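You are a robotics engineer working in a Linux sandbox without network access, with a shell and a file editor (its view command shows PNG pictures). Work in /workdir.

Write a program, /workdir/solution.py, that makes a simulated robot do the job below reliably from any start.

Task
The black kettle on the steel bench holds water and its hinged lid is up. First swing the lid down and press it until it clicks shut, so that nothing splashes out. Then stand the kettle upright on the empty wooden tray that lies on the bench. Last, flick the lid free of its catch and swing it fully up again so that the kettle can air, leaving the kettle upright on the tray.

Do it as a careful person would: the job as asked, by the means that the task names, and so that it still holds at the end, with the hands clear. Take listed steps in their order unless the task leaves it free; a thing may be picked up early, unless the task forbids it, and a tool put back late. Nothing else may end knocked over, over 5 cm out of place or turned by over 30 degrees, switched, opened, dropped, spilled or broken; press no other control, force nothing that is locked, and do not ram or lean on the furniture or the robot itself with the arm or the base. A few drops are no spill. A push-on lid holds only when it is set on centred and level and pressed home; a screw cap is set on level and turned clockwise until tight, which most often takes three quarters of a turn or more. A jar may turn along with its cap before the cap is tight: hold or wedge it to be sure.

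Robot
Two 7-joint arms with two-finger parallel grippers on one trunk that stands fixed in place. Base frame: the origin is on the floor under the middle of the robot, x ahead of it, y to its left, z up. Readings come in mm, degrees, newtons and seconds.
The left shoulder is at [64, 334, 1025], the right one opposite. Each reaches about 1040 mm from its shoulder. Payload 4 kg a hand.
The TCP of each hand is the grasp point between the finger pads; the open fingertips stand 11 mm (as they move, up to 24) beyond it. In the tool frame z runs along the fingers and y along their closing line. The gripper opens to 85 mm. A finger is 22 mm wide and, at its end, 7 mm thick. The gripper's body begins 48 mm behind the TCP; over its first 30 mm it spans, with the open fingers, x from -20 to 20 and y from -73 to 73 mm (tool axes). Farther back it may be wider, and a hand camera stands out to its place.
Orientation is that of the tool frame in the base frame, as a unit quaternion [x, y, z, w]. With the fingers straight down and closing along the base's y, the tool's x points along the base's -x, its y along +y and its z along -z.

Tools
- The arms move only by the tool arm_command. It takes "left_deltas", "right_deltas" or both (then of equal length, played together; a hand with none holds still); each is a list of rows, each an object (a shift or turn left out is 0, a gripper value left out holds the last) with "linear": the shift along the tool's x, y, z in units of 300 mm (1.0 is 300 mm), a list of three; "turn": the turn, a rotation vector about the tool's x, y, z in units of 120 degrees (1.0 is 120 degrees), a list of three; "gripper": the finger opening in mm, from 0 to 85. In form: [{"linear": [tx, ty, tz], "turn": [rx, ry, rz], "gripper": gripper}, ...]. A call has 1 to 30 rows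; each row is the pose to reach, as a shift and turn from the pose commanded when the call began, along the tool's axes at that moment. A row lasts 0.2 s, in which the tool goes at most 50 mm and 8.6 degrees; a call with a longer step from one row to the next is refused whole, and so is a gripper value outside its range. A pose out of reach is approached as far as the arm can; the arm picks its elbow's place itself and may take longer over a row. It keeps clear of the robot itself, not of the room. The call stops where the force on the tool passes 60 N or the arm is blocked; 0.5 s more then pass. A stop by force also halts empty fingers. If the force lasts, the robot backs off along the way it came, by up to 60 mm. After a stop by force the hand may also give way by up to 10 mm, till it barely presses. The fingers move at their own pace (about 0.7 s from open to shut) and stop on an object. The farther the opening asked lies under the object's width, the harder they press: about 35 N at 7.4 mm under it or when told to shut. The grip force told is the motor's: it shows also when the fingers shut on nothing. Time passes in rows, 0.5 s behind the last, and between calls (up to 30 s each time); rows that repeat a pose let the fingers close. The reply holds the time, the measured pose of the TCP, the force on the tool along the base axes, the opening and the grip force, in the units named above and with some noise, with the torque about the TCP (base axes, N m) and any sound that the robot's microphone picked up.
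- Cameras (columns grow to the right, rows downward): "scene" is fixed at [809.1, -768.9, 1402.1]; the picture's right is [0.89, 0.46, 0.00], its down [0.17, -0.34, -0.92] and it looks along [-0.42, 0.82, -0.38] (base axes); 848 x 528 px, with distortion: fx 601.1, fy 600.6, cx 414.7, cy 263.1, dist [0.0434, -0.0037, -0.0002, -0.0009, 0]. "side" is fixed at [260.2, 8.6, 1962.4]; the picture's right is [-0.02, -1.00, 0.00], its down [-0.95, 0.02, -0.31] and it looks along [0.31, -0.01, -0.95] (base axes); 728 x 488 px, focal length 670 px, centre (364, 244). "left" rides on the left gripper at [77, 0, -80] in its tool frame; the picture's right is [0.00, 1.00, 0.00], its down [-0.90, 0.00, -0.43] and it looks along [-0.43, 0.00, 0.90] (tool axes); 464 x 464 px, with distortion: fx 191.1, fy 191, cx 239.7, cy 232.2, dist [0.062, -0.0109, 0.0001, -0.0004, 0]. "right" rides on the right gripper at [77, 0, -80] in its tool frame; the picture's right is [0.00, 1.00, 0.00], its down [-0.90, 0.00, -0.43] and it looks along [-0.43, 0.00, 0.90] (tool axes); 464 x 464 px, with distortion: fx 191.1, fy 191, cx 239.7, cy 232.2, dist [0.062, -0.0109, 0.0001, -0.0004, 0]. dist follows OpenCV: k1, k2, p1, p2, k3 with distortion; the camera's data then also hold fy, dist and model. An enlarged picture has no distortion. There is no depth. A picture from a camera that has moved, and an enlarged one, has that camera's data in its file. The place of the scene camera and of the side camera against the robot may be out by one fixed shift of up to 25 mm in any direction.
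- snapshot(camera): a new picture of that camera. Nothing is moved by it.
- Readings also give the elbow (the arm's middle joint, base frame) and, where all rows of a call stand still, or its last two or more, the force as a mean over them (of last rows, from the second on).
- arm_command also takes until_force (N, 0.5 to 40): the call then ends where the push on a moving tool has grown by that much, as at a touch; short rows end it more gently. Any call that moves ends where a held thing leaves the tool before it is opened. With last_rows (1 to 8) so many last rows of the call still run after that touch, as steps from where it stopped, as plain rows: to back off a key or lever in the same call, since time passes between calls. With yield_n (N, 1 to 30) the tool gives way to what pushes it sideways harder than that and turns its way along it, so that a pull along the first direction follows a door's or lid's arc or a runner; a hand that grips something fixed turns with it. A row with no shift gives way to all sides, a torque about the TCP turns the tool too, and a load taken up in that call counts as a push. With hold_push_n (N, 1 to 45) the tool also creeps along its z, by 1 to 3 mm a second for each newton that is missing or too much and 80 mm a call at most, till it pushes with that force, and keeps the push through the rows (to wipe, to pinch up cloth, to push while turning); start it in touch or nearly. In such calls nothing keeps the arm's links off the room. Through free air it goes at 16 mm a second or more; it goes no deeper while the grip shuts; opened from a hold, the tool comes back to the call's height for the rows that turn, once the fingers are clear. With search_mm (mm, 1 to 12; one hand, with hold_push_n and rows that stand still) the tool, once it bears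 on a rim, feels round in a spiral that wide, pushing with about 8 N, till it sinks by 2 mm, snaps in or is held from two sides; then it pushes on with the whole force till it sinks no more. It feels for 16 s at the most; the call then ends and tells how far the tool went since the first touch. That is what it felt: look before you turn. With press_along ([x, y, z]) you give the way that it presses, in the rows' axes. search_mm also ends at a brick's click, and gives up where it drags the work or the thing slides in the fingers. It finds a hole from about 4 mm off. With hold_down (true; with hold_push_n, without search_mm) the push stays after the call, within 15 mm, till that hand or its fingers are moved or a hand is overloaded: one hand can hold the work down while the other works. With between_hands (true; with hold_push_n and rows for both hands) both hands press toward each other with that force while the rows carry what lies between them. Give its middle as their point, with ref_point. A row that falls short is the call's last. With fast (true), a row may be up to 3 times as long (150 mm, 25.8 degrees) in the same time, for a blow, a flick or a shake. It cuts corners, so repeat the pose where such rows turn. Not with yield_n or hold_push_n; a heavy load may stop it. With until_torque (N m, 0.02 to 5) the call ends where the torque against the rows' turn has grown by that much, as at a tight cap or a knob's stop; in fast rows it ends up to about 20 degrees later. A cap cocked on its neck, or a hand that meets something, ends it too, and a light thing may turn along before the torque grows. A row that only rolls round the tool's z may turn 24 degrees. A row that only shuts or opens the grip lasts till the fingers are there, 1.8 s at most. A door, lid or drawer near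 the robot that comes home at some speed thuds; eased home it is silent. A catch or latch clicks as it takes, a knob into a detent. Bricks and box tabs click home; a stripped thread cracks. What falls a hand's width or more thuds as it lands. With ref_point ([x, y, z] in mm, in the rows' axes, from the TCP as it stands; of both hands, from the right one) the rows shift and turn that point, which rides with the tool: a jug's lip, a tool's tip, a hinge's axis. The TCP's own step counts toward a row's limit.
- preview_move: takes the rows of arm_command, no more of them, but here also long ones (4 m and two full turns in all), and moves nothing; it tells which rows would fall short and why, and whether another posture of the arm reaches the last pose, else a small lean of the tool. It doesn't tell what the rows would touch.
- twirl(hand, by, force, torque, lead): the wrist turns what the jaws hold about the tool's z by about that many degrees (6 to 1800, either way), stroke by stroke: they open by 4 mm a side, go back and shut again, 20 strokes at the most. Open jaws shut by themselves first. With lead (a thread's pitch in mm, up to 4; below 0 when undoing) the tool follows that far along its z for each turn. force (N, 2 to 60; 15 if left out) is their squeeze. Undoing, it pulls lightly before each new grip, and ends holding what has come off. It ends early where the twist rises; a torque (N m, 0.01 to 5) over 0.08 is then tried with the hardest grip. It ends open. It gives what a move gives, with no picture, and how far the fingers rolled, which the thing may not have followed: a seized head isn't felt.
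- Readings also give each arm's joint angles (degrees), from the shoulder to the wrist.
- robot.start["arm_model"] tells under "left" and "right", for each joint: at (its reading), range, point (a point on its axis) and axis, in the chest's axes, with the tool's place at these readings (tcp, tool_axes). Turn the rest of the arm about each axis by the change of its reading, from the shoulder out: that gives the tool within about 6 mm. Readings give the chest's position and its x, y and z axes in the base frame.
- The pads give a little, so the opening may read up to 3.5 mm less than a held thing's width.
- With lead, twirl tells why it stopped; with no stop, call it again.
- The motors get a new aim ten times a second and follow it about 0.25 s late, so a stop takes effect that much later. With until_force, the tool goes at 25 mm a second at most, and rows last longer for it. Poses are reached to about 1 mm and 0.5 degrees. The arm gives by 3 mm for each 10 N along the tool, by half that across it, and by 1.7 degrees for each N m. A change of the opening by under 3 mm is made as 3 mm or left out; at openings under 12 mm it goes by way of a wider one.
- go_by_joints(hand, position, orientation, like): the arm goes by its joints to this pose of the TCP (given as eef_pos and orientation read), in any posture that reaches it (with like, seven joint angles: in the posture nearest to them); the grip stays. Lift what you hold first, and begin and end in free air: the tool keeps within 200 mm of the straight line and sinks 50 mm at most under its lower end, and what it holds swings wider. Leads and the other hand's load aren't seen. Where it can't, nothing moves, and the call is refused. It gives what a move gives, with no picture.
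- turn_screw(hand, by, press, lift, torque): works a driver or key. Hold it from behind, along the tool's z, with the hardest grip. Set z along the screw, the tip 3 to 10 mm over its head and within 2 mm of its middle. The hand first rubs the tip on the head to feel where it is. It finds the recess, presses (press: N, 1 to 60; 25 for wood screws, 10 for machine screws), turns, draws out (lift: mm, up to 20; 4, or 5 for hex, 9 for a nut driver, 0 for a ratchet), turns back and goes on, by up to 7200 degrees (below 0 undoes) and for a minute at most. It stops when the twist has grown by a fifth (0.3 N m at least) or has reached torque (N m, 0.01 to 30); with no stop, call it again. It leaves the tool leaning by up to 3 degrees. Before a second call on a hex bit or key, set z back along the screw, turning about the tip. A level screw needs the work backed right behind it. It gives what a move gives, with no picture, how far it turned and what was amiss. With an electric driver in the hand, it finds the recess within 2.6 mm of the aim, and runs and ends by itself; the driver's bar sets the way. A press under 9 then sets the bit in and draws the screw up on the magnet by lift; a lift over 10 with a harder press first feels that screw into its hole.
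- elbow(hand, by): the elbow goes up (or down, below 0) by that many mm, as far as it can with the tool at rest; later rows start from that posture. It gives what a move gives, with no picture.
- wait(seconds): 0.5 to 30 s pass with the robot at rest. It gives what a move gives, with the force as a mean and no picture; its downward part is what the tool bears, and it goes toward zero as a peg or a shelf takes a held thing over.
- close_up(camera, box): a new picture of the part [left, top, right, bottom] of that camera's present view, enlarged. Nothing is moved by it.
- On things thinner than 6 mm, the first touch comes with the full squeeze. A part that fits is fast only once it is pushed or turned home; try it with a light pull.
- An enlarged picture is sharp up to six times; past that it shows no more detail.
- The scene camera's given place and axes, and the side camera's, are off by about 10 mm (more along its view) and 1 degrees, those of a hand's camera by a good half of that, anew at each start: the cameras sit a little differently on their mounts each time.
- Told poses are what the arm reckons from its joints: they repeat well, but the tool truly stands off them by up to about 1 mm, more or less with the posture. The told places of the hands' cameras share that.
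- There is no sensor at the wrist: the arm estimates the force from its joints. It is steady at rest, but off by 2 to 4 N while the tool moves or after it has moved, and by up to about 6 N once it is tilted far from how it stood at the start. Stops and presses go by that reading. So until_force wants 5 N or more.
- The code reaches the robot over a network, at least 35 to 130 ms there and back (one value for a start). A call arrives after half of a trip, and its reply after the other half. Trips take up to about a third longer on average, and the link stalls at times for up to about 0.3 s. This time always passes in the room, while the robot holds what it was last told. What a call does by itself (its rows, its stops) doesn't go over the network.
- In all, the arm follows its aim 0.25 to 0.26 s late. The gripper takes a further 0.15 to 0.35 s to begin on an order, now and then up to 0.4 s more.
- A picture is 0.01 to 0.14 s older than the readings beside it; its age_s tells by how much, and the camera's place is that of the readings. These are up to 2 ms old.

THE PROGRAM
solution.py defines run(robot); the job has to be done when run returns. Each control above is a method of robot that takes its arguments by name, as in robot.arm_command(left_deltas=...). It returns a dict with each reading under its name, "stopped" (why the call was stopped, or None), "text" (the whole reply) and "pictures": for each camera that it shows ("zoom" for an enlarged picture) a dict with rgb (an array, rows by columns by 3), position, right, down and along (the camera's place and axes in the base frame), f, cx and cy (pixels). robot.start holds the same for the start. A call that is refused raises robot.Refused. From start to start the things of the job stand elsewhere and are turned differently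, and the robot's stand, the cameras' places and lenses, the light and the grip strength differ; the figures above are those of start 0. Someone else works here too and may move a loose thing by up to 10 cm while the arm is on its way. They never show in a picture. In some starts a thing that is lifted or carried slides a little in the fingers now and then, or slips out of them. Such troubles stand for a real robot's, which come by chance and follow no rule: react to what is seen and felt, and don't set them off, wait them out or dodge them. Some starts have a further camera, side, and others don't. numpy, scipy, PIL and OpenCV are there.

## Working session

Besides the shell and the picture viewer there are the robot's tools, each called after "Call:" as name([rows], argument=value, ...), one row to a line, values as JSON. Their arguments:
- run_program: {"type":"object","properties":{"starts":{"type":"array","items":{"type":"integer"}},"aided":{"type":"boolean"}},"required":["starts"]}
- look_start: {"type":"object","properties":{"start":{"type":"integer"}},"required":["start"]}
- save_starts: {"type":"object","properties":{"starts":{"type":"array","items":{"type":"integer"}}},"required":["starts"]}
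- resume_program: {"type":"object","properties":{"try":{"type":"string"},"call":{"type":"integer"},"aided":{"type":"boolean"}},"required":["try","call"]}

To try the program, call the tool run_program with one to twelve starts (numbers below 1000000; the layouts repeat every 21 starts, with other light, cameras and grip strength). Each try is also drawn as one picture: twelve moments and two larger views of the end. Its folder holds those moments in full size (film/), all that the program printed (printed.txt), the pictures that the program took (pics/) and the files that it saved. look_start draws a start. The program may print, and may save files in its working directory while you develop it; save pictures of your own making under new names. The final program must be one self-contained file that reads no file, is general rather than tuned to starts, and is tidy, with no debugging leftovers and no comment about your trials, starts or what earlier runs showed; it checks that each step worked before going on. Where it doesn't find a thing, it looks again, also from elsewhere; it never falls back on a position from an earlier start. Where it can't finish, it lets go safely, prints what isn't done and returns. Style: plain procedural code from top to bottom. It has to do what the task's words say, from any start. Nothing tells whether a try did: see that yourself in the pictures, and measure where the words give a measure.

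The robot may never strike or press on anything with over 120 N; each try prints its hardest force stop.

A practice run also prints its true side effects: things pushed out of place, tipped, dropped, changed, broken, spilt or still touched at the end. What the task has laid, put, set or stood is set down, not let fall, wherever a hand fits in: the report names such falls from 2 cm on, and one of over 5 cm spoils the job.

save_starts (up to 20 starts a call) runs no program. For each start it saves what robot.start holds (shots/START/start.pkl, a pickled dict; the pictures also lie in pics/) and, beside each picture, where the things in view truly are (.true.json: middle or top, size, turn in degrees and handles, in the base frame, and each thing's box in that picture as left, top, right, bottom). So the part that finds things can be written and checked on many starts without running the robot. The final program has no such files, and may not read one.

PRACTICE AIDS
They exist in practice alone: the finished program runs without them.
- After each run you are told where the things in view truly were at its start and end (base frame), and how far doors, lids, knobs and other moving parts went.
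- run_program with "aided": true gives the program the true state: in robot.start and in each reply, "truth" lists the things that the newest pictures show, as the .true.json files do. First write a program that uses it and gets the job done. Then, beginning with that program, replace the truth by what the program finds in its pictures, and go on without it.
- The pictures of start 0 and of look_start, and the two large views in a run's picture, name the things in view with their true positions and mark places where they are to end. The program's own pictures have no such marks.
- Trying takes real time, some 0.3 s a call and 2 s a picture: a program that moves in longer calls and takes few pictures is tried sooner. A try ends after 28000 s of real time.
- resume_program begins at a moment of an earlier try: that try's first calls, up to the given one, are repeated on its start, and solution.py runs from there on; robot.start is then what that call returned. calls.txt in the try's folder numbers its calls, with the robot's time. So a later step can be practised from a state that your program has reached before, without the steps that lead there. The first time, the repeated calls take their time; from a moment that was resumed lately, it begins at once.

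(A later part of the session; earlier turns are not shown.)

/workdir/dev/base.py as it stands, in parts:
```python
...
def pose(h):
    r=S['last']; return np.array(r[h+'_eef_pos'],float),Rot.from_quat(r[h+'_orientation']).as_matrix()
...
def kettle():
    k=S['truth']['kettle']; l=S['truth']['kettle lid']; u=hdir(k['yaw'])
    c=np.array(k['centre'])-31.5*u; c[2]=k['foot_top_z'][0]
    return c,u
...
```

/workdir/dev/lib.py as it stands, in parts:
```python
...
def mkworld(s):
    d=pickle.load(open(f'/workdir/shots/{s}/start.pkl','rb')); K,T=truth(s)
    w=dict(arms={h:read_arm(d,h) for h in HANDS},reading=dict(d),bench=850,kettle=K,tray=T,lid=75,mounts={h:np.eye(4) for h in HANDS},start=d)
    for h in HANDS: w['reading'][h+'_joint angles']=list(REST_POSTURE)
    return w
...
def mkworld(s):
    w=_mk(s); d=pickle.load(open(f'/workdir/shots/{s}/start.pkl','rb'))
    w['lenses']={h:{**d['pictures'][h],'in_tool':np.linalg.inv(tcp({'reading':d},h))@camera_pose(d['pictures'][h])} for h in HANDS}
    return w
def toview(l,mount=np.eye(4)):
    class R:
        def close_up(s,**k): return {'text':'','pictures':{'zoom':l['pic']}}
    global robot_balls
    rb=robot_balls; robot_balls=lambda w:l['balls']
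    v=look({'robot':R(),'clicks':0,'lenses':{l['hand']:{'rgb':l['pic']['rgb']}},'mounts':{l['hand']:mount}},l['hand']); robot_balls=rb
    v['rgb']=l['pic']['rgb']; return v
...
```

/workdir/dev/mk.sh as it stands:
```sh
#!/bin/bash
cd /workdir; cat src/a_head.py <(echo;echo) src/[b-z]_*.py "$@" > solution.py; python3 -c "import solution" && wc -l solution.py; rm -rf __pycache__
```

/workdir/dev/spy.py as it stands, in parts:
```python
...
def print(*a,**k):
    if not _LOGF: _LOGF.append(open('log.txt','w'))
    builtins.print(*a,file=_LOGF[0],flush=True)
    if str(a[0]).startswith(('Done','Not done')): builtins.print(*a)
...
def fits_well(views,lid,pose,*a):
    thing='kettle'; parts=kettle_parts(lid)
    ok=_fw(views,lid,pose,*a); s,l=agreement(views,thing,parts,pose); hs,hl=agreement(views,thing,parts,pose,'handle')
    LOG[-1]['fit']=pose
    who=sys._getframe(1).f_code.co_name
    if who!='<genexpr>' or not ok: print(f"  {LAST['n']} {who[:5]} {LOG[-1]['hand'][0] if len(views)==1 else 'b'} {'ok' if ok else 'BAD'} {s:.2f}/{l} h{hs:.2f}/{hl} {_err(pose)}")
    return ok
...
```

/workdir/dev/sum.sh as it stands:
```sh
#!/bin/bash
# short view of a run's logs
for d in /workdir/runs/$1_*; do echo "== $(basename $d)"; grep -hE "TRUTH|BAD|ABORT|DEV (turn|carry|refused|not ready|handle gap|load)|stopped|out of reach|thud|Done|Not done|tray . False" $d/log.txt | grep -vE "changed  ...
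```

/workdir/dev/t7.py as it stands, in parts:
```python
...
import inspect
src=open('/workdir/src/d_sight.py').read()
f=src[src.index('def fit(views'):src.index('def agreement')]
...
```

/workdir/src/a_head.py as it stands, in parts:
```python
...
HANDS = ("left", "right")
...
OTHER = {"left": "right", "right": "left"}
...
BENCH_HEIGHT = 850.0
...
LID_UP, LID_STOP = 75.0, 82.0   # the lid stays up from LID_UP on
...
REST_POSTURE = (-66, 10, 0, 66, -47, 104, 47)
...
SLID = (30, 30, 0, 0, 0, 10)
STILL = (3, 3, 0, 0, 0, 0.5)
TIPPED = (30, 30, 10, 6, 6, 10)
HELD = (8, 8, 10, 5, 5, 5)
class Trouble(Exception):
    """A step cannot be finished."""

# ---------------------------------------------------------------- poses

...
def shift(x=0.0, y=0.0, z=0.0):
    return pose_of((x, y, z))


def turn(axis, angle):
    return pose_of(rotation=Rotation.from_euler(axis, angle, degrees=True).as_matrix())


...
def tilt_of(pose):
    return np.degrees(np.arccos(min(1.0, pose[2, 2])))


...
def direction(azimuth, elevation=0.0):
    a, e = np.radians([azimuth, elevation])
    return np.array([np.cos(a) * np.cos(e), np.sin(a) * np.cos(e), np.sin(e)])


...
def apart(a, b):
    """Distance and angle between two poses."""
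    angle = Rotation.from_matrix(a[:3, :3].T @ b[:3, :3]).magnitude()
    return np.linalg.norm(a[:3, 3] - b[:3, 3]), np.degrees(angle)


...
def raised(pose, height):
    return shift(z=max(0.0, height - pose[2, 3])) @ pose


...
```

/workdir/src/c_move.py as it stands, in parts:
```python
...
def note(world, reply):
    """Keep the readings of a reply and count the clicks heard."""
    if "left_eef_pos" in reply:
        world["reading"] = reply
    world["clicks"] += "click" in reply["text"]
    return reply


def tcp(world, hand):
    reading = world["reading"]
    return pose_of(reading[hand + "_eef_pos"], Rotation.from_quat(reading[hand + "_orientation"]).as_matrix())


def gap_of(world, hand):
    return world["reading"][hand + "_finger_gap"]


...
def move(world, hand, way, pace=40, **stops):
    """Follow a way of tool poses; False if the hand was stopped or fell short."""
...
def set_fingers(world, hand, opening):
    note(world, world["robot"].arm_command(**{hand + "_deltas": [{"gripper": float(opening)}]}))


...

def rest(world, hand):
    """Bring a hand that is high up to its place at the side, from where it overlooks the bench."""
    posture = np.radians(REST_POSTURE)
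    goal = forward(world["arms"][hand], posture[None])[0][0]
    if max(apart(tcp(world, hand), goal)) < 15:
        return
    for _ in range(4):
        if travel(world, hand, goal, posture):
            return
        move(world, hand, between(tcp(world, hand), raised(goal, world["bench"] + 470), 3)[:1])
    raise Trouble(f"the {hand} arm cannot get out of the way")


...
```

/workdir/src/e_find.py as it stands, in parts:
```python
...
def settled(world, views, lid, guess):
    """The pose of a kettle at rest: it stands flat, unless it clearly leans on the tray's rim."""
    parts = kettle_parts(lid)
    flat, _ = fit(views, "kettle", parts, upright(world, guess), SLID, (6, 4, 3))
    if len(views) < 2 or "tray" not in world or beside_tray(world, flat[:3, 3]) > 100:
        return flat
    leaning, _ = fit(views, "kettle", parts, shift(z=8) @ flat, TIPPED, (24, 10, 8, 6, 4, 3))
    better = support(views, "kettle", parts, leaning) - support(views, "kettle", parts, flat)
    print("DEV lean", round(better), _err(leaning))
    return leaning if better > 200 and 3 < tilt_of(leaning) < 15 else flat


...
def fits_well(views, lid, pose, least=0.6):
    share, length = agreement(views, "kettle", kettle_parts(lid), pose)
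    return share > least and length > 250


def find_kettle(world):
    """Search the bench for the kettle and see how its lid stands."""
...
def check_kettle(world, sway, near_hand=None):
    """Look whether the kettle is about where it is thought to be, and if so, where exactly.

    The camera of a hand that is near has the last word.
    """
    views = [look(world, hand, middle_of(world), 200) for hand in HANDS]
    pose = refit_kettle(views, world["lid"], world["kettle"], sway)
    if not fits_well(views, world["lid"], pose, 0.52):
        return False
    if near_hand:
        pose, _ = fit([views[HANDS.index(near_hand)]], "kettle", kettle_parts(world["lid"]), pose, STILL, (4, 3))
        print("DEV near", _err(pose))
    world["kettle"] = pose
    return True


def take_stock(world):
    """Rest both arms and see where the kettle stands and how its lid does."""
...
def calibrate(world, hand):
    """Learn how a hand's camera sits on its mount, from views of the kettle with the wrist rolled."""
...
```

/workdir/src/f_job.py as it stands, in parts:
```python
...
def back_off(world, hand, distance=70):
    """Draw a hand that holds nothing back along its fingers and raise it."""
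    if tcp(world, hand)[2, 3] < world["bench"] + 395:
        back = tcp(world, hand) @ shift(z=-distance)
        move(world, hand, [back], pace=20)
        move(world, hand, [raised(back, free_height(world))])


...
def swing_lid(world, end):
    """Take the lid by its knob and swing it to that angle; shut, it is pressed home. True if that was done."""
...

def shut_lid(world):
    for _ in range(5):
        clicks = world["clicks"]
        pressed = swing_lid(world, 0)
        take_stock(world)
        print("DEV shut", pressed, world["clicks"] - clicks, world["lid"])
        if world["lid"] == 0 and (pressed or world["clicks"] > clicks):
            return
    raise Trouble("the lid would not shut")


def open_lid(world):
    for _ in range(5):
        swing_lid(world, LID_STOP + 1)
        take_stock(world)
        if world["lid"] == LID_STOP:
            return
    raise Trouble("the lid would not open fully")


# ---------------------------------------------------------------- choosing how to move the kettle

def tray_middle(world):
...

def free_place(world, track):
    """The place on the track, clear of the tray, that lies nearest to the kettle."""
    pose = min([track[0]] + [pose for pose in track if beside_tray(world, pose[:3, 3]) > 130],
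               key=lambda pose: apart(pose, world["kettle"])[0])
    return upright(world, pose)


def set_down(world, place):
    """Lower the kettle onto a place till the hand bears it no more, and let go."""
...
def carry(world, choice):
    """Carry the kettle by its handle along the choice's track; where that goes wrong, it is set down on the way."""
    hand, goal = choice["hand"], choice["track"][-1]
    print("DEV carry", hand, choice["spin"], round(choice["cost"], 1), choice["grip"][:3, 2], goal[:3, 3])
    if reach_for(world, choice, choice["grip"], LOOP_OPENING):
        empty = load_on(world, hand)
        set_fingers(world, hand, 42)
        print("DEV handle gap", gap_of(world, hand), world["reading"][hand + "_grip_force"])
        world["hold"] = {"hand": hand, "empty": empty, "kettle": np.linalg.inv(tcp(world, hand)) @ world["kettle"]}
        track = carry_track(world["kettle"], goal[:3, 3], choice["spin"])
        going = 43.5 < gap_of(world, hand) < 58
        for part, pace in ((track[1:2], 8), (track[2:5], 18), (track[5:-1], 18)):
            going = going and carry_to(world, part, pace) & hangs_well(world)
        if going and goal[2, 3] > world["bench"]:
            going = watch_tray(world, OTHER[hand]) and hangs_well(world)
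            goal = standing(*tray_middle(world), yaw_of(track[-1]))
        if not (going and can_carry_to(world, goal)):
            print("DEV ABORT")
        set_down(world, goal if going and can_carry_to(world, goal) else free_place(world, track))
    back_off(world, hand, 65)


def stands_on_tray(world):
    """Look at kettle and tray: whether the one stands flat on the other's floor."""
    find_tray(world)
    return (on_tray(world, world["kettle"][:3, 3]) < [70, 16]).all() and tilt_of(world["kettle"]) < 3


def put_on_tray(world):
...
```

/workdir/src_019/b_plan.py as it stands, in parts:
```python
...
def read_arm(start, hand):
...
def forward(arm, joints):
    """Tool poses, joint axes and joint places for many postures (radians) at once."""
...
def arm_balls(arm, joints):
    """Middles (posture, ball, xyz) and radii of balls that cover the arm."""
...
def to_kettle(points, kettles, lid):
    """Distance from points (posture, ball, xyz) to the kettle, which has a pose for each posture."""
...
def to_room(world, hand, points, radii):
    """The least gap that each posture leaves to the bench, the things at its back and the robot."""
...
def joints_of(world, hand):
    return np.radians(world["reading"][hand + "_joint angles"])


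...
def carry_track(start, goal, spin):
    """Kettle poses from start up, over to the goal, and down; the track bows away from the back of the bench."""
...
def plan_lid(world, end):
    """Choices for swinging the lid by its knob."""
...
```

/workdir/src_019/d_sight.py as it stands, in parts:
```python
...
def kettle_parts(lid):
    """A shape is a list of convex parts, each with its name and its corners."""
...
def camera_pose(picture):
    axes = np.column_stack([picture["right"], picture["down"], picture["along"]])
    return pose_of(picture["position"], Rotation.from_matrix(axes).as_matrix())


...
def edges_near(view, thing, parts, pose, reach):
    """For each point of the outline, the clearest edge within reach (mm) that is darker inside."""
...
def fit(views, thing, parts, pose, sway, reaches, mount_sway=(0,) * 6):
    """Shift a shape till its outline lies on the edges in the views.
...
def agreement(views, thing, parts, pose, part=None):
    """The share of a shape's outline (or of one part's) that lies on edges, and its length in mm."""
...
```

```bash
cd /workdir && sed -i 's/not ready|handle gap|load)/not ready|handle gap|load|reach failed|lean)/' dev/sum.sh; dev/sum.sh 020; grep -h "DEV near" runs/020_*/log.txt | cut -c1-60 | sort -k4 | awk '{printf "%s; ", $0}' | sed 's/DEV near err//g;s/tilt 0\/0//g;s/lid[ 0-9.-]*//g'; grep -hE "check b ok 0\.[56]" runs/020_*/log.txt
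```

```text
== 020_start13
   >> 18 35.3 ['left hand out of reach, approached as far as the arm can: row 11 (row 11: joint 6, 7 at its end (1 is at the shoulder); short by 9']
   >> 20 36.1 ['left hand out of reach, approached as far as the arm can: row 1 (row 1: joint 6, 7 at its end (1 is at the shoulder); short by 3.0']
   >> 22 37.0 ['left hand out of reach, approached as far as the arm can: row 1 (row 1: joint 6, 7 at its end (1 is at the shoulder); short by 2.0']
DEV carry right -40 26.2 [ 0.   0.9 -0.3] [575. -80. 850.]
DEV handle gap 48.0 17.2
DEV load 13.4 gap 48.8 True [3.3 0.6] z 46 strain [68.9]
DEV load 16.3 gap 49.3 True [1.1 0.7] z 47 strain [62.9]
DEV load 15.9 gap 49.3 True [1.9 1.4] z 43 strain [78.1]
DEV carry left 40 15.5 [ 0.   0.9 -0.3] [674.  252.7 856. ]
DEV handle gap 47.2 16.4
DEV load 16.6 gap 48.3 True [3.1 1.1] z 42 strain [85.8]
DEV load 17.0 gap 48.8 True [2.1 0.7] z 50 strain [81.5]
DEV load 16.4 gap 48.8 True [1.7 0.6] z 44 strain [79.4]
DEV load 16.3 gap 48.8 True [0.1 0.1] z 44 strain [79.4]
DEV lean -60 err [-0.  -0.5 -0.4] 0.1 tilt 1/0 lid -0.0
DEV lean -123 err [-0.2 -0.1 -0.8] 0.0 tilt 0/0 lid 82.0
Done.
== 020_start17
DEV refused right it found no way there; nothing moved
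DEV not ready right 8.4 [-68.8  39.1 -48.4 105.3  86.4 -70.   21.3]
DEV refused right it found no way there; nothing moved
DEV not ready right 8.8 [ 58.6  25.9  24.7 115.1 -71.9 -81.8  -9.8]
DEV refused right it found no way there; nothing moved
DEV not ready right 9.0 [ 64.6  43.9  39.9  87.4 -97.8 -82.6  -4.4]
DEV refused right it found no way there; nothing moved
DEV not ready right 8.8 [-84.6  31.6 -69.8 119.1  71.6 -48.9  29.4]
DEV refused left it found no way there; nothing moved
DEV not ready left 12.3 [ 47.7  43.5   4.7  90.1   0.9 -69.8  45.3]
DEV refused right it found no way there; nothing moved
DEV not ready right 10.3 [-33.4  14.5   1.8 120.6  67.1 -79.3  16.3]
DEV refused left it found no way there; nothing moved
DEV not ready left 14.7 [   8.7   52.4  -43.6   81.8 -134.4   50.5 -122.7]
DEV refused left it found no way there; nothing moved
DEV not ready left 12.7 [ 43.8  45.2  21.6  83.4  28.2 -72.9  24.1]
DEV refused right it found no way there; nothing moved
DEV not ready right 9.2 [ 59.8  41.9  30.9  87.2 -93.7 -87.8  -5. ]
DEV refused right it found no way there; nothing moved
DEV not ready right 15.3 [ 79.2  37.6  64.1 126.3 122.3  65.2 155.8]
DEV refused right it found no way there; nothing moved
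DEV not ready right 9.0 [-55.3  32.3 -26.2 105.8  79.8 -83.5  19.5]
DEV refused left it found no way there; nothing moved
DEV not ready left 14.4 [  4.8  56.5 -53.5  81.6  47.7 -45.6  63.6]
  40 take_ b BAD 0.59/2676 h0.52/876 err [-2.6 -0.9  0. ] -1.1 tilt 0/0 lid 74.9
  70 take_ b BAD 0.55/2373 h0.50/873 err [-2.4 -0.7  0. ] -1.0 tilt 0/0 lid -0.0
DEV carry right 0 14.8 [ 0.  -0.9 -0.3] [683.4 121.7 856. ]
   TRUTH 95 kettle [718.0, -311.0, 948.0] 174.0 -> [714.0, -310.0, 949.0] 174.0 2
DEV handle gap 45.5 17.0
DEV load 14.5 gap 47.3 True [5.6 0.8] z 46 strain [84.]
DEV load 14.5 gap 46.9 True [5.  1.6] z 41 strain [50.6]
DEV load 12.6 gap 46.4 True [6.3 2.3] z 45 strain [73.2]
DEV load 12.6 gap 46.4 True [0.1 0.1] z 45 strain [73.2]
DEV lean 258 err [-0.5  1.  -0.1] 0.2 tilt 1/0 lid -0.0
DEV lean 75 err [-0.9  0.3 -0.3] 0.2 tilt 1/0 lid 81.9
Done.
== 020_start18
DEV refused right it found no way there; nothing moved
DEV not ready right 2.7 [ -51.4   24.3  -20.8  106.5 -101.6   74.5  104.4]
DEV carry right 40 16.3 [ 0.   0.9 -0.3] [559.6 161.9 856. ]
DEV handle gap 46.8 20.1
DEV load 15.6 gap 47.3 True [3.3 0.7] z 50 strain [76.7]
DEV load 16.8 gap 47.6 True [1.8 0.9] z 45 strain [77.8]
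DEV load 15.0 gap 47.3 True [7.  2.6] z 40 strain [82.6]
DEV load 15.1 gap 47.3 True [0.3 0.1] z 40 strain [82.6]
DEV lean 261 err [ 1.7 -1.9  2.3] -0.7 tilt 2/0 lid -0.0
  114 take_ b BAD 0.59/1797 h0.95/126 err [ 1.1 -1.6  0. ] -1.1 tilt 0/0 lid -0.0
DEV lean 222 err [-1.4 -0.6  0.7] -6.7 tilt 3/0 lid -0.0
DEV lean -96 err [2.8 0.6 0.7] -1.3 tilt 1/0 lid 82.0
Done.
== 020_start19
DEV refused left it found no way there; nothing moved
DEV not ready left 3.2 [  -7.4   44.9  -49.9   84.4 -103.2   38.2   84.7]
DEV carry right 80 16.7 [ 0.  -0.9 -0.3] [606.2 210.3 856. ]
DEV handle gap 45.9 22.3
DEV load 14.5 gap 47.1 True [10.4  3.4] z 40 strain [80.3]
DEV load 14.5 gap 47.1 True [5.2 1.6] z 48 strain [76.9]
DEV load 15.0 gap 46.8 True [3.9 1.5] z 45 strain [85.]
DEV load 15.0 gap 46.8 True [0.5 0.3] z 45 strain [84.9]
DEV lean 87 err [ 0.1 -0.3  0.4] 0.4 tilt 0/0 lid -0.0
DEV lean 42 err [-0.1  0.   0.7] 0.3 tilt 0/0 lid 81.9
Done.
== 020_start20
DEV carry left 40 14.6 [ 0.   0.9 -0.3] [695.7 358.1 856. ]
DEV handle gap 46.3 22.6
DEV load 14.8 gap 47.5 True [3.5 1. ] z 47 strain [79.6]
DEV load 14.3 gap 47.5 True [1.2 0.4] z 46 strain [54.]
DEV load 16.7 gap 47.5 True [2.9 0.6] z 49 strain [60.7]
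DEV load 16.6 gap 47.5 True [0.3 0.1] z 49 strain [60.7]
DEV lean 57 err [ 0.3  1.7 -0.8] -0.3 tilt 0/0 lid -0.0
DEV lean 12 err [-0.1  1.5 -0.3] -0.3 tilt 0/0 lid 81.8
Done.
== 020_start25
DEV turn right -100 13.6 [-0.4  0.  -0.9]
   TRUTH 83 kettle [619.0, -177.0, 948.0] -103.0 -> [596.0, -156.0, 948.0] -164.0 0
   TRUTH 84 kettle [596.0, -156.0, 948.0] -164.0 -> [597.0, -135.0, 948.0] 157.0 0
DEV carry left 10 11.2 [ 0.   0.9 -0.3] [590.5 172.1 856. ]
DEV handle gap 45.6 20.2
DEV load 15.1 gap 46.1 True [2.3 1.3] z 52 strain [83.8]
DEV load 16.1 gap 46.1 True [9.7 2. ] z 37 strain [76.7]
DEV load 14.7 gap 46.1 True [3.2 1.1] z 48 strain [80.]
DEV load 14.8 gap 46.1 True [0.3 0.1] z 48 strain [79.9]
DEV lean 765 err [-1.1  2.4  1.9] 0.9 tilt 1/0 lid -0.0
DEV lean 780 err [-1.1  2.5  2.5] 1.0 tilt 1/0 lid 82.0
Done.
== 020_start33
DEV turn right 80 21.3 [-0.  0. -1.]
   TRUTH 83 kettle [498.0, -335.0, 948.0] 94.0 -> [466.0, -365.0, 948.0] 173.0 0
DEV carry left 10 14.0 [ 0.   0.9 -0.3] [694.4 291.7 856. ]
DEV handle gap 47.3 19.2
DEV load 16.3 gap 47.5 True [2.5 0.8] z 49 strain [86.3]
DEV load 14.0 gap 48.0 True [1.1 0.4] z 45 strain [56.8]
DEV load 15.6 gap 48.0 True [4. 1.] z 42 strain [83.9]
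DEV load 15.7 gap 48.0 True [0.2 0.1] z 42 strain [83.9]
DEV lean 93 err [0.7 0.  0.2] -0.3 tilt 0/0 lid -0.0
  144 tray r False [-0.6 -2.7]
DEV lean 36 err [ 0.7 -0.3  0.7] -0.1 tilt 0/0 lid 81.8
Done.
== 020_start35
   >> 18 34.4 ['left hand out of reach, approached as far as the arm can: row 7 (row 7: joint 7 at its end (1 is at the shoulder); short by 3.0 mm']
   >> 20 35.7 ['left hand out of reach, approached as far as the arm can: row 1 (row 1: joint 3, 7 at its end (1 is at the shoulder); short by 2.0']
   >> 22 36.9 ['left hand out of reach, approached as far as the arm can: row 2 (row 2: joint 3, 7 at its end (1 is at the shoulder); short by 1.0']
DEV refused left it found no way there; nothing moved
DEV not ready left 3.1 [ -12.4   40.3  -51.1   93.7 -109.5   41.1   90.6]
DEV carry right 70 14.6 [ 0.  -0.9 -0.3] [598.6 183.2 856. ]
DEV handle gap 47.7 13.8
DEV load 14.4 gap 49.2 True [7.6 1.7] z 45 strain [77.]
DEV load 13.9 gap 48.8 True [1.8 0.9] z 47 strain [77.8]
DEV load 13.1 gap 48.8 True [1.  0.6] z 44 strain [84.7]
DEV load 13.1 gap 48.8 True [0.3 0.2] z 43 strain [84.7]
DEV lean 423 err [-0.4  1.   1.9] 0.6 tilt 0/0 lid -0.0
DEV lean 297 err [-0.2  1.1  2.3] 0.3 tilt 0/0 lid 82.0
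Done.
 [ 0.4 -0.2  0. ] -0.8  ;  [ 0.4 -0.3  0. ] 0.1  ;  [ 0.4 -1.8  0. ] -0.3  ;  [ 0.6 -0.8  0. ] -0.5  ;  [ 0.8 -0.4  0. ] -0.5  ;  [ 0.9 -1.4  0. ] -0.2  ;  [ 1.  -0.5  0. ] 0.2  ;  [ 1.1 -0.7  0. ] 0.2  ;  [ 1.4 -1.8  0. ] 0.0  ;  [ 1.6 -2.   0. ] -0.7  ;  [ 1.9 -2.2  0. ] 0.2  ;  [ 2. -0.  0.] -0.4  ;  [ 2. -1.  0.] -0.8  ;  [ 2.3 -0.5  0. ] 0.1  ;  [-0.   0.2  0. ] 0.3  ;  [-0.  -0.2  0. ] 0.1  ;  [-0.1  0.8  0. ] -0.8  ;  [-0.1 -2.3  0. ] 0.2  ;  [-0.2  0.5  0. ] -0.8  ;  [-0.2 -0.1  0. ] 0.0  ;  [-0.2 -0.5  0. ] -0.3  ;  [-0.2 -1.6  0. ] -0.1  ;  [-0.3  1.8  0. ] -0.6  ;  [-0.3  1.9  0. ] -1.4  ;  [-0.4  0.   0. ] -0.5  ;  [-0.4  0.   0. ] 0.1  ;  [-0.4  0.5  0. ] 0.4  ;  [-0.4  1.1  0. ] 0.0  ;  [-0.4  1.9  0. ] -0.4  ;  [-0.5  2.1  0. ] -0.1  ;  [-0.5 -0.1  0. ] 0.2  ;  [-0.6  1.5  0. ] -0.1  ;  [-0.6  1.7  0. ] -0.8  ;  [-1.  -0.5  0. ] 0.1  ;  [-1.2  1.7  0. ] 0.3  ;  [-1.2  2.2  0. ] 0.8  ;  [-1.4  0.6  0. ] -0.3  ;  [-1.5  2.3  0. ] 0.9  ;  [-1.5 -0.8  0. ] 0.2  ;  [-2.9  1.4  0. ] -0.3  ;  [0.1 1.  0. ] -0.1  ;  [0.1 1.5 0. ] -0.2  ;  [0.2 0.7 0. ] -0.4  ;  [0.2 0.9 0. ] -0.4  ;  [0.2 2.1 0. ] 0.2  ;  [0.2 3.  0. ] -0.2  ;  [0.3 0.1 0. ] -0.1  ;  [0.3 1.2 0. ] -0.2  ;  [0.3 1.2 0. ] 0.5  ;  [0.3 1.4 0. ] 0.8  ;  [0.4 1.4 0. ] -0.8  ;  [0.5 2.  0. ] 0.4  ;  [1.2 0.3 0. ] -0.1  ;  [1.5 0.2 0. ] -0.4  ;   80 check b ok 0.67/1467 h0.78/345 err [-1.1  1.5  0. ] 1.1 tilt 0/0 lid -0.0
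  87 check b ok 0.68/1143 h0.58/177 err [-0.8  1.6 -0.3] 0.4 tilt 1/1 lid -0.0
  86 check b ok 0.67/1926 h0.72/702 err [-3.9  2.4  0. ] -1.3 tilt 0/0 lid -0.0
  89 check b ok 0.62/2409 h0.58/921 err [-3.6  1.8  0. ] -1.9 tilt 0/0 lid -0.0
  92 check b ok 0.65/1881 h0.66/765 err [-4.8  4.2  0. ] -0.3 tilt 0/0 lid -0.0
  130 check b ok 0.69/1383 h0.61/171 err [2.5 2.8 0. ] -2.0 tilt 0/0 lid -0.0
  134 check b ok 0.69/1383 h0.72/417 err [ 0.5 -0.3  0. ] 0.2 tilt 0/0 lid -0.0
```

```bash
cd /workdir && grep -E "DEV (lid|knob)" runs/020_start17/log.txt; cat > dev/q7.py <<'EOF'
exec(open('/workdir/dev/lib.py').read())
import re
def stats(w,hand,q0,q1):
    arm=w['arms'][hand]; t=np.linspace(0,1,21)[:,None]; Q=q0+(q1-q0)*t
    T=forward(arm,Q)[0]; P=T[:,:3,3]; a,b=P[0],P[-1]
    s=np.clip((P-a)@(b-a)/max(1,(b-a)@(b-a)),0,1); dev=np.linalg.norm(P-a-s[:,None]*(b-a),axis=1).max()
    pts,r=arm_balls(arm,Q); pts=np.concatenate([pts,P[:,None]],1); r=np.r_[r,45]
    return np.array([dev,min(a[2],b[2])-P[:,2].min(),to_room(w,hand,pts,r).min(),(to_kettle(pts,np.tile(w['kettle'],(21,1,1)),w['lid'])-r).min()])
if __name__=='__main__':
  for s in (17,18,19,35):
    w=mkworld(s)
    for l in open(f'/workdir/runs/020_start{s}/log.txt'):
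        m=re.match(r'DEV not ready (\w+) \S+ \[(.*)\]',l)
        if m: q=np.radians(np.array(m[2].split(),float)); print(s,m[1],np.degrees(q),stats(w,m[1],np.radians(REST_POSTURE),q))
  for s in range(21):
    w=mkworld(s); C=plan_lid(w,0)
    print(s,[(round(c['cost'],1),stats(w,c['hand'],np.radians(REST_POSTURE),c['posture']).round().astype(int).tolist()) for c in C[:3]])
EOF
python3 dev/q7.py
```

```text
DEV lid right 12.8 [-0.2 -0.8 -0.5]
DEV knob gap 23.5 16.1
DEV lid right 3.5 [-0.  -0.8 -0.5]
DEV knob gap 24.0 16.3
17 right [-68.8  39.1 -48.4 105.3  86.4 -70.   21.3] [366.7 123.2 162.9  85.8]
17 right [ 58.6  25.9  24.7 115.1 -71.9 -81.8  -9.8] [252.8  70.7 129.9 -19.1]
17 right [ 64.6  43.9  39.9  87.4 -97.8 -82.6  -4.4] [323.5  37.4  95.8  -1.7]
17 right [-84.6  31.6 -69.8 119.1  71.6 -48.9  29.4] [315.8 160.1 162.9  85.1]
17 left [ 47.7  43.5   4.7  90.1   0.9 -69.8  45.3] [390.6  86.6 148.3  82.6]
17 right [-33.4  14.5   1.8 120.6  67.1 -79.3  16.3] [308.1  73.6 240.  101.5]
17 left [   8.7   52.4  -43.6   81.8 -134.4   50.5 -122.7] [169.7   0.  198.9  84.2]
17 left [ 43.8  45.2  21.6  83.4  28.2 -72.9  24.1] [416.8  74.2 161.5  84.7]
17 right [ 59.8  41.9  30.9  87.2 -93.7 -87.8  -5. ] [321.4  26.6 117.9   3.5]
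17 right [ 79.2  37.6  64.1 126.3 122.3  65.2 155.8] [265.1 193.4  31.6 103. ]
17 right [-55.3  32.3 -26.2 105.8  79.8 -83.5  19.5] [361.2  86.6 207.5  92. ]
17 left [  4.8  56.5 -53.5  81.6  47.7 -45.6  63.6] [393.2 150.4  84.2  73.6]
18 right [ -51.4   24.3  -20.8  106.5 -101.6   74.5  104.4] [ 24.5   0.  254.  110.1]
19 left [  -7.4   44.9  -49.9   84.4 -103.2   38.2   84.7] [155.1   0.  212.5 102.2]
35 left [ -12.4   40.3  -51.1   93.7 -109.5   41.1   90.6] [149.3   0.  220.8 103. ]
0 [(np.float64(2.8), [137, 0, 201, 102]), (np.float64(2.9), [133, 0, 201, 102]), (np.float64(3.0), [145, 0, 220, 100])]
1 [(np.float64(4.0), [178, 0, 230, 100]), (np.float64(4.1), [164, 0, 249, 102]), (np.float64(4.1), [190, 0, 246, 100])]
2 [(np.float64(5.9), [235, 98, 141, 73]), (np.float64(6.4), [253, 66, 150, 79]), (np.float64(7.1), [300, 126, 112, 76])]
3 [(np.float64(5.5), [46, 0, 259, 109]), (np.float64(5.5), [35, 0, 264, 109]), (np.float64(5.6), [159, 57, 149, 51])]
4 [(np.float64(1.8), [29, 0, 257, 104]), (np.float64(1.8), [24, 0, 255, 109]), (np.float64(1.9), [24, 0, 263, 108])]
5 [(np.float64(1.2), [15, 0, 258, 104]), (np.float64(1.3), [17, 0, 252, 106]), (np.float64(1.3), [13, 0, 259, 104])]
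6 [(np.float64(2.2), [44, 0, 224, 89]), (np.float64(2.3), [38, 0, 228, 89]), (np.float64(2.5), [44, 2, 199, 92])]
7 [(np.float64(2.1), [31, 0, 264, 106]), (np.float64(2.2), [28, 0, 255, 108]), (np.float64(2.3), [27, 0, 261, 108])]
8 [(np.float64(6.8), [42, 0, 229, 73]), (np.float64(7.6), [52, 10, 220, 73]), (np.float64(7.7), [57, 17, 199, 77])]
9 [(np.float64(2.9), [43, 5, 185, 89]), (np.float64(3.1), [45, 9, 182, 89]), (np.float64(3.4), [44, 10, 191, 85])]
10 [(np.float64(1.5), [17, 0, 233, 98]), (np.float64(1.5), [20, 0, 231, 98]), (np.float64(1.8), [19, 0, 218, 100])]
11 [(np.float64(7.5), [36, 11, 197, 77]), (np.float64(7.6), [36, 9, 214, 73]), (np.float64(7.7), [39, 15, 193, 77])]
12 [(np.float64(3.1), [14, 0, 71, 57]), (np.float64(3.6), [38, 16, 80, 43]), (np.float64(3.9), [48, 29, 138, 30])]
13 [(np.float64(1.7), [40, 0, 226, 98]), (np.float64(1.7), [39, 0, 227, 98]), (np.float64(1.8), [36, 0, 214, 100])]
14 [(np.float64(3.1), [150, 0, 221, 102]), (np.float64(3.3), [134, 0, 221, 102]), (np.float64(3.7), [167, 0, 236, 100])]
15 [(np.float64(5.8), [225, 100, 166, 65]), (np.float64(7.2), [208, 61, 174, 88]), (np.float64(7.4), [272, 61, 206, 89])]
16 [(np.float64(1.4), [14, 0, 231, 98]), (np.float64(1.4), [15, 0, 231, 98]), (np.float64(1.6), [11, 0, 220, 100])]
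17 [(np.float64(8.4), [366, 124, 162, 86]), (np.float64(8.7), [315, 160, 164, 86]), (np.float64(8.8), [253, 71, 130, -19])]
18 [(np.float64(2.7), [24, 0, 254, 110]), (np.float64(2.7), [25, 0, 256, 110]), (np.float64(2.7), [24, 0, 247, 110])]
19 [(np.float64(3.2), [155, 0, 213, 102]), (np.float64(4.2), [134, 0, 215, 102]), (np.float64(4.4), [132, 0, 215, 102])]
20 [(np.float64(5.7), [257, 105, 161, 74]), (np.float64(6.7), [115, 68, 221, 63]), (np.float64(7.1), [327, 133, 105, 81])]
```

```bash
cd /workdir && python3 - <<'EOF'
def sub(f,a,b):
    s=open(f).read(); assert s.count(a)==1,(f,a,s.count(a)); open(f,'w').write(s.replace(a,b))
def subfn(f,name,nxt,new):
    s=open(f).read(); i=s.index('def '+name+'('); j=s.index(nxt,i) if nxt else len(s); open(f,'w').write(s[:i]+new+s[j:])
subfn('src/c_move.py','travel','def rest(','''def swing_to(world, hand, pose, posture):
    """Go by the joints to a pose; False if the arm does not get there."""
    try:
        note(world, world["robot"].go_by_joints(
            hand=hand, position=pose[:3, 3].tolist(), orientation=Rotation.from_matrix(pose[:3, :3]).as_quat().tolist(),
            like=np.degrees(posture).tolist()))
    except world["robot"].Refused as refusal:
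        print("DEV refused", hand, np.degrees(joints_of(world, hand)), np.degrees(posture))
        return False
    note(world, world["robot"].wait(seconds=0.5))
    print("DEV swung", hand, np.degrees(joints_of(world, hand) - posture))
    return max(apart(tcp(world, hand), pose)) < 6


def travel(world, hand, pose, posture):
    """Swing the arm from one high pose to another, if need be in stages; False if it does not get there."""
    postures = np.linspace(joints_of(world, hand), posture, 13)[1:]
    poses = forward(world["arms"][hand], postures)[0]
    points, radii = arm_balls(world["arms"][hand], postures)
    points, radii = np.concatenate([points, poses[:, None, :3, 3]], axis=1), np.r_[radii, 45]
    gap = min((to_kettle(points, world["kettle"][None], world["lid"]) - radii).min(),
              to_room(world, hand, points, radii).min())
    if gap < 40: print("DEV swing gap", round(gap))
    if gap > 0 and swing_to(world, hand, pose, posture):
        return True
    stages = zip([*poses[2:-1:3], pose], postures[2::3])
    return gap > 40 and all(swing_to(world, hand, *stage) for stage in stages)


''')
subfn('src/d_sight.py','agreement','# ------','''def agreement(views, thing, parts, pose):
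    """The share of a shape's outline that lies on edges, and its length in mm. Views may disagree a little."""
    hits = []
    for view in views:
        eased = fit([view], thing, parts, pose, EASED, (5, 3))[0] if len(views) > 1 else pose
        edge = edges_near(view, thing, parts, eased, 6)
        hits += list(edge["clear"] & (np.abs(edge["off"]) < 1.2 + 1 / edge["scale"]))
    return sum(hits) / max(1, len(hits)), 3 * len(hits)


''')
sub('src/a_head.py','TIPPED =','EASED = (1, 1, 1, 0, 0, 0)\nTIPPED =')
sub('src/e_find.py','3 < tilt_of(leaning) < 15','4.2 < tilt_of(leaning) < 18')
sub('dev/spy.py',"; hs,hl=agreement(views,thing,parts,pose,'handle')","")
sub('dev/spy.py'," h{hs:.2f}/{hl}","")
EOF
cat > dev/t8.py <<'EOF'
exec(open('/workdir/dev/lib.py').read())
_err=lambda P:''
rng=np.random.default_rng(0)
new=agreement
def old(views,thing,parts,pose):
    r=np.array([new([v],thing,parts,pose) for v in views]); return (r[:,0]@r[:,1])/max(1,r[:,1].sum()),r[:,1].sum()
R=[];F=[]
for d in sorted(glob.glob('/workdir/runs/020_*')):
    L=pickle.load(open(d+'/log.pkl','rb'))
    for a,b in zip(L,L[1:]):
        if b['n']!=a['n']+1 or a['hand']!='left' or b['hand']!='right' or 'fit' not in b or b['tag']!='<listcomp>' and b['tag'] not in('check_kettle','take_stock'): continue
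        if np.allclose(a['mount'],np.eye(4)) or b['truth']['kettle']['centre'][2]>960: continue
        V=[toview(a,a['mount']),toview(b,b['mount'])]; lid=b['truth']['kettle lid']['now']; parts=kettle_parts(lid); P=b['fit']
        R.append([old(V,'kettle',parts,P)[0],new(V,'kettle',parts,P)[0]])
        for k in range(2):
            G=shift(*(direction(rng.uniform(0,360))*rng.uniform(25,100)))@P@turn('z',rng.uniform(-20,20))
            Q,_=fit(V,'kettle',parts,G,SLID,(6,4,3) if k else (24,8,6,4,3))
            if apart(P,Q)[0]>8: F.append([old(V,'kettle',parts,Q)[0],new(V,'kettle',parts,Q)[0],apart(P,Q)[0]])
R=np.array(R);F=np.array(F)
np.set_printoptions(precision=2)
print(len(R),'true lowest old',np.sort(R[:,0])[:8],'new',np.sort(R[:,1])[:8],R.mean(0))
print(len(F),'false highest old',np.sort(F[:,0])[-8:],'new',np.sort(F[:,1])[-8:],F.mean(0)); print(F[np.argsort(F[:,1])[-6:]])
EOF
time python3 dev/t8.py
```

```text
136 true lowest old [0.55 0.59 0.6  0.62 0.65 0.67 0.67 0.68] new [0.68 0.71 0.73 0.73 0.73 0.73 0.74 0.74] [0.8  0.84]
241 false highest old [0.36 0.37 0.37 0.37 0.39 0.4  0.42 0.46] new [0.37 0.38 0.38 0.38 0.41 0.43 0.46 0.47] [ 0.2   0.21 62.34]
[[ 0.37  0.38 45.31]
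 [ 0.36  0.38 43.81]
 [ 0.39  0.41 24.12]
 [ 0.4   0.43  8.74]
 [ 0.42  0.46 20.7 ]
 [ 0.46  0.47 33.75]]
real	0m30.605s
user	0m29.775s
sys	0m0.438s
```

```bash
cd /workdir && grep -n "EASED\|def swing_to\|least" src/*.py && sed -n '/^def stands_on_tray/,$p' src/f_job.py
```

```text
src/a_head.py:34:EASED = (1, 1, 1, 0, 0, 0)
src/b_plan.py:88:    """The least gap that each posture leaves to the bench, the things at its back and the robot."""
src/c_move.py:68:def swing_to(world, hand, pose, posture):
src/d_sight.py:223:        eased = fit([view], thing, parts, pose, EASED, (5, 3))[0] if len(views) > 1 else pose
src/e_find.py:57:def fits_well(views, lid, pose, least=0.6):
src/e_find.py:59:    return share > least and length > 250
def stands_on_tray(world):
    """Look at kettle and tray: whether the one stands flat on the other's floor."""
    find_tray(world)
    return (on_tray(world, world["kettle"][:3, 3]) < [70, 16]).all() and tilt_of(world["kettle"]) < 3


def put_on_tray(world):
    for _ in range(8):
        if stands_on_tray(world):
            return
        if world["lid"]:
            shut_lid(world)
        for action, choices in next_moves(world):
            choice = get_ready(world, choices)
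            if choice:
                action(world, choice)
                break
        take_stock(world)
    raise Trouble("the kettle could not be brought onto the tray")


# ---------------------------------------------------------------- the job

def run(robot):
    start = robot.start
    world = {"robot": robot, "reading": start, "clicks": 0, "bench": BENCH_HEIGHT, "lid": LID_UP, "hold": None,
             "failed": [],
             "kettle": shift(600, 0, BENCH_HEIGHT),
             "arms": {hand: read_arm(start, hand) for hand in HANDS}, "mounts": {hand: np.eye(4) for hand in HANDS}}
    world["lenses"] = {hand: {**start["pictures"][hand], "in_tool": np.linalg.inv(tcp(world, hand))
                              @ camera_pose(start["pictures"][hand])} for hand in HANDS}
    try:
        for hand in HANDS:
            move(world, hand, [raised(tcp(world, hand), world["bench"] + 385)])
        find_kettle(world)
        for hand in HANDS:
            rest(world, OTHER[hand])
            calibrate(world, hand)
        shut_lid(world)
        put_on_tray(world)
        open_lid(world)
        print("Done.")
    except Trouble as trouble:
        print("Not done:", trouble)
```

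```bash
cd /workdir && python3 - <<'EOF'
def sub(f,a,b):
    s=open(f).read(); assert s.count(a)==1,(f,a,s.count(a)); open(f,'w').write(s.replace(a,b))
def subfn(f,name,nxt,new):
    s=open(f).read(); i=s.index('def '+name+'('); j=s.index(nxt,i) if nxt else len(s); open(f,'w').write(s[:i]+new+s[j:])
sub('src/e_find.py','def fits_well(views, lid, pose, least=0.6):','def fits_well(views, lid, pose):')
sub('src/e_find.py','share > least and','share > 0.58 and')
sub('src/e_find.py','pose, 0.52)','pose)')
subfn('src/f_job.py','shut_lid','def open_lid','''def shut_lid(world):
    """Shut the lid; unless it was both pressed and heard to click, it is pressed once more."""
    for attempt in range(6):
        pressed = swing_lid(world, 0)
        take_stock(world)
        print("DEV shut", pressed, world["clicks"], world["lid"])
        signs = (pressed, world["clicks"] > 0)
        if world["lid"] == 0 and (any(signs) if attempt else all(signs)):
            return
    raise Trouble("the lid would not shut")


''')
subfn('src/f_job.py','open_lid','# ------','''def open_lid(world):
    for _ in range(6):
        swing_lid(world, LID_STOP + 1)
        take_stock(world)
        if world["lid"] == LID_STOP:
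            world["clicks"] = 0
            return
    raise Trouble("the lid would not open fully")


''')
sub('src/f_job.py','''        world["hold"] = {"hand": hand, "empty": empty, "kettle": np.linalg.inv(tcp(world, hand)) @ world["kettle"]}
        track = carry_track(world["kettle"], goal[:3, 3], choice["spin"])
''','''        track = carry_track(world["kettle"], goal[:3, 3], choice["spin"])
        world["hold"] = {"hand": hand, "empty": empty, "track": track,
                         "kettle": np.linalg.inv(tcp(world, hand)) @ world["kettle"]}
''')
sub('src/f_job.py','''def free_place(world, track):
    """The place on the track, clear of the tray, that lies nearest to the kettle."""
''','''def free_place(world):
    """The place on the carried kettle's track, clear of the tray, that lies nearest to it."""
    track = world["hold"]["track"]
''')
sub('src/f_job.py','free_place(world, track))','free_place(world))')
subfn('src/f_job.py','run',None,'''def get_bearings(world):
    """Raise the hands, find the kettle and set both cameras right."""
    for hand in HANDS:
        move(world, hand, [raised(tcp(world, hand), BENCH_HEIGHT + 385)])
    find_kettle(world)
    for hand in HANDS:
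        rest(world, OTHER[hand])
        calibrate(world, hand)


def air_on_tray(world):
    """Open the lid, and see that the kettle is still on the tray afterwards."""
    for _ in range(3):
        open_lid(world)
        if stands_on_tray(world):
            return
        put_on_tray(world)
    raise Trouble("the kettle does not stay on the tray")


def let_go(world):
    """Set down what is held and get the hands clear."""
    try:
        if world["hold"]:
            set_down(world, free_place(world))
        for hand in HANDS:
            if gap_of(world, hand) < 45:
                set_fingers(world, hand, 50)
            back_off(world, hand)
    except world["robot"].Refused as refusal:
        print("The hands may not be clear:", refusal)


def run(robot):
    start = robot.start
    world = {"robot": robot, "reading": start, "clicks": 0, "failed": [], "hold": None,
             "kettle": shift(600, 0, BENCH_HEIGHT), "lid": LID_UP,
             "arms": {hand: read_arm(start, hand) for hand in HANDS}, "mounts": {hand: np.eye(4) for hand in HANDS}}
    world["lenses"] = {hand: {**start["pictures"][hand], "in_tool": np.linalg.inv(tcp(world, hand))
                              @ camera_pose(start["pictures"][hand])} for hand in HANDS}
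    steps = [(get_bearings, "finding the kettle"), (shut_lid, "shutting the lid"),
             (put_on_tray, "standing the kettle on the tray"), (air_on_tray, "opening the lid on the tray")]
    for number, (step, _) in enumerate(steps):
        try:
            step(world)
        except (Trouble, robot.Refused) as trouble:
            let_go(world)
            print("Not done:", ", ".join(name for _, name in steps[number:]), f"({trouble}).")
            return
    print("Done: the kettle stands on the tray with its lid up.")
''')
import glob
for f in glob.glob('src/*.py'):
    s=open(f).read(); open(f,'w').write(s.replace('world["bench"]','BENCH_HEIGHT'))
EOF
cat dev/q6.py; dev/mk.sh dev/spy.py; grep -h -B1 -A3 "heard" runs/020_start19/log.txt | cut -c1-120
```

```text
exec(open('/workdir/dev/lib.py').read())
def seq(w):
    out=[]
    for i in range(4):
        for act,ch in next_moves(w):
            if ch: break
        else: return out+['NONE']
        c=ch[0]; z=c['grip'][:3,2]
        out.append(f"{act.__name__} {c['hand'][0]} spin {c['spin']} cost {c['cost']:.0f} p{-np.degrees(np.arcsin(z[2])):.0f}")
        w['kettle']=c['track'][-1]
        if w['kettle'][2,3]>851: return out
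    return out+['LOOP']
if __name__=='__main__':
  for s in map(int,sys.argv[1:]):
    w=mkworld(s); t=time.time(); l=plan_lid(w,0); w['lid']=0
    print(s,'lid',round(l[0]['cost']) if l else None,seq(w),f'{time.time()-t:.0f}s',flush=True)
1372 solution.py
DEV knob gap 23.9 19.1
   >> 56 101.1 ['heard: click']
   >> 57 102.7 ["stopped in row 5 (right hand): the force on the tool changed by as much as was asked; the commanded pos
  64 take_ b ok 0.87/1779 h0.96/375 err [ 0.7 -0.4  0. ] 0.2 tilt 0/0 lid -0.0
DEV shut True 1 0
```

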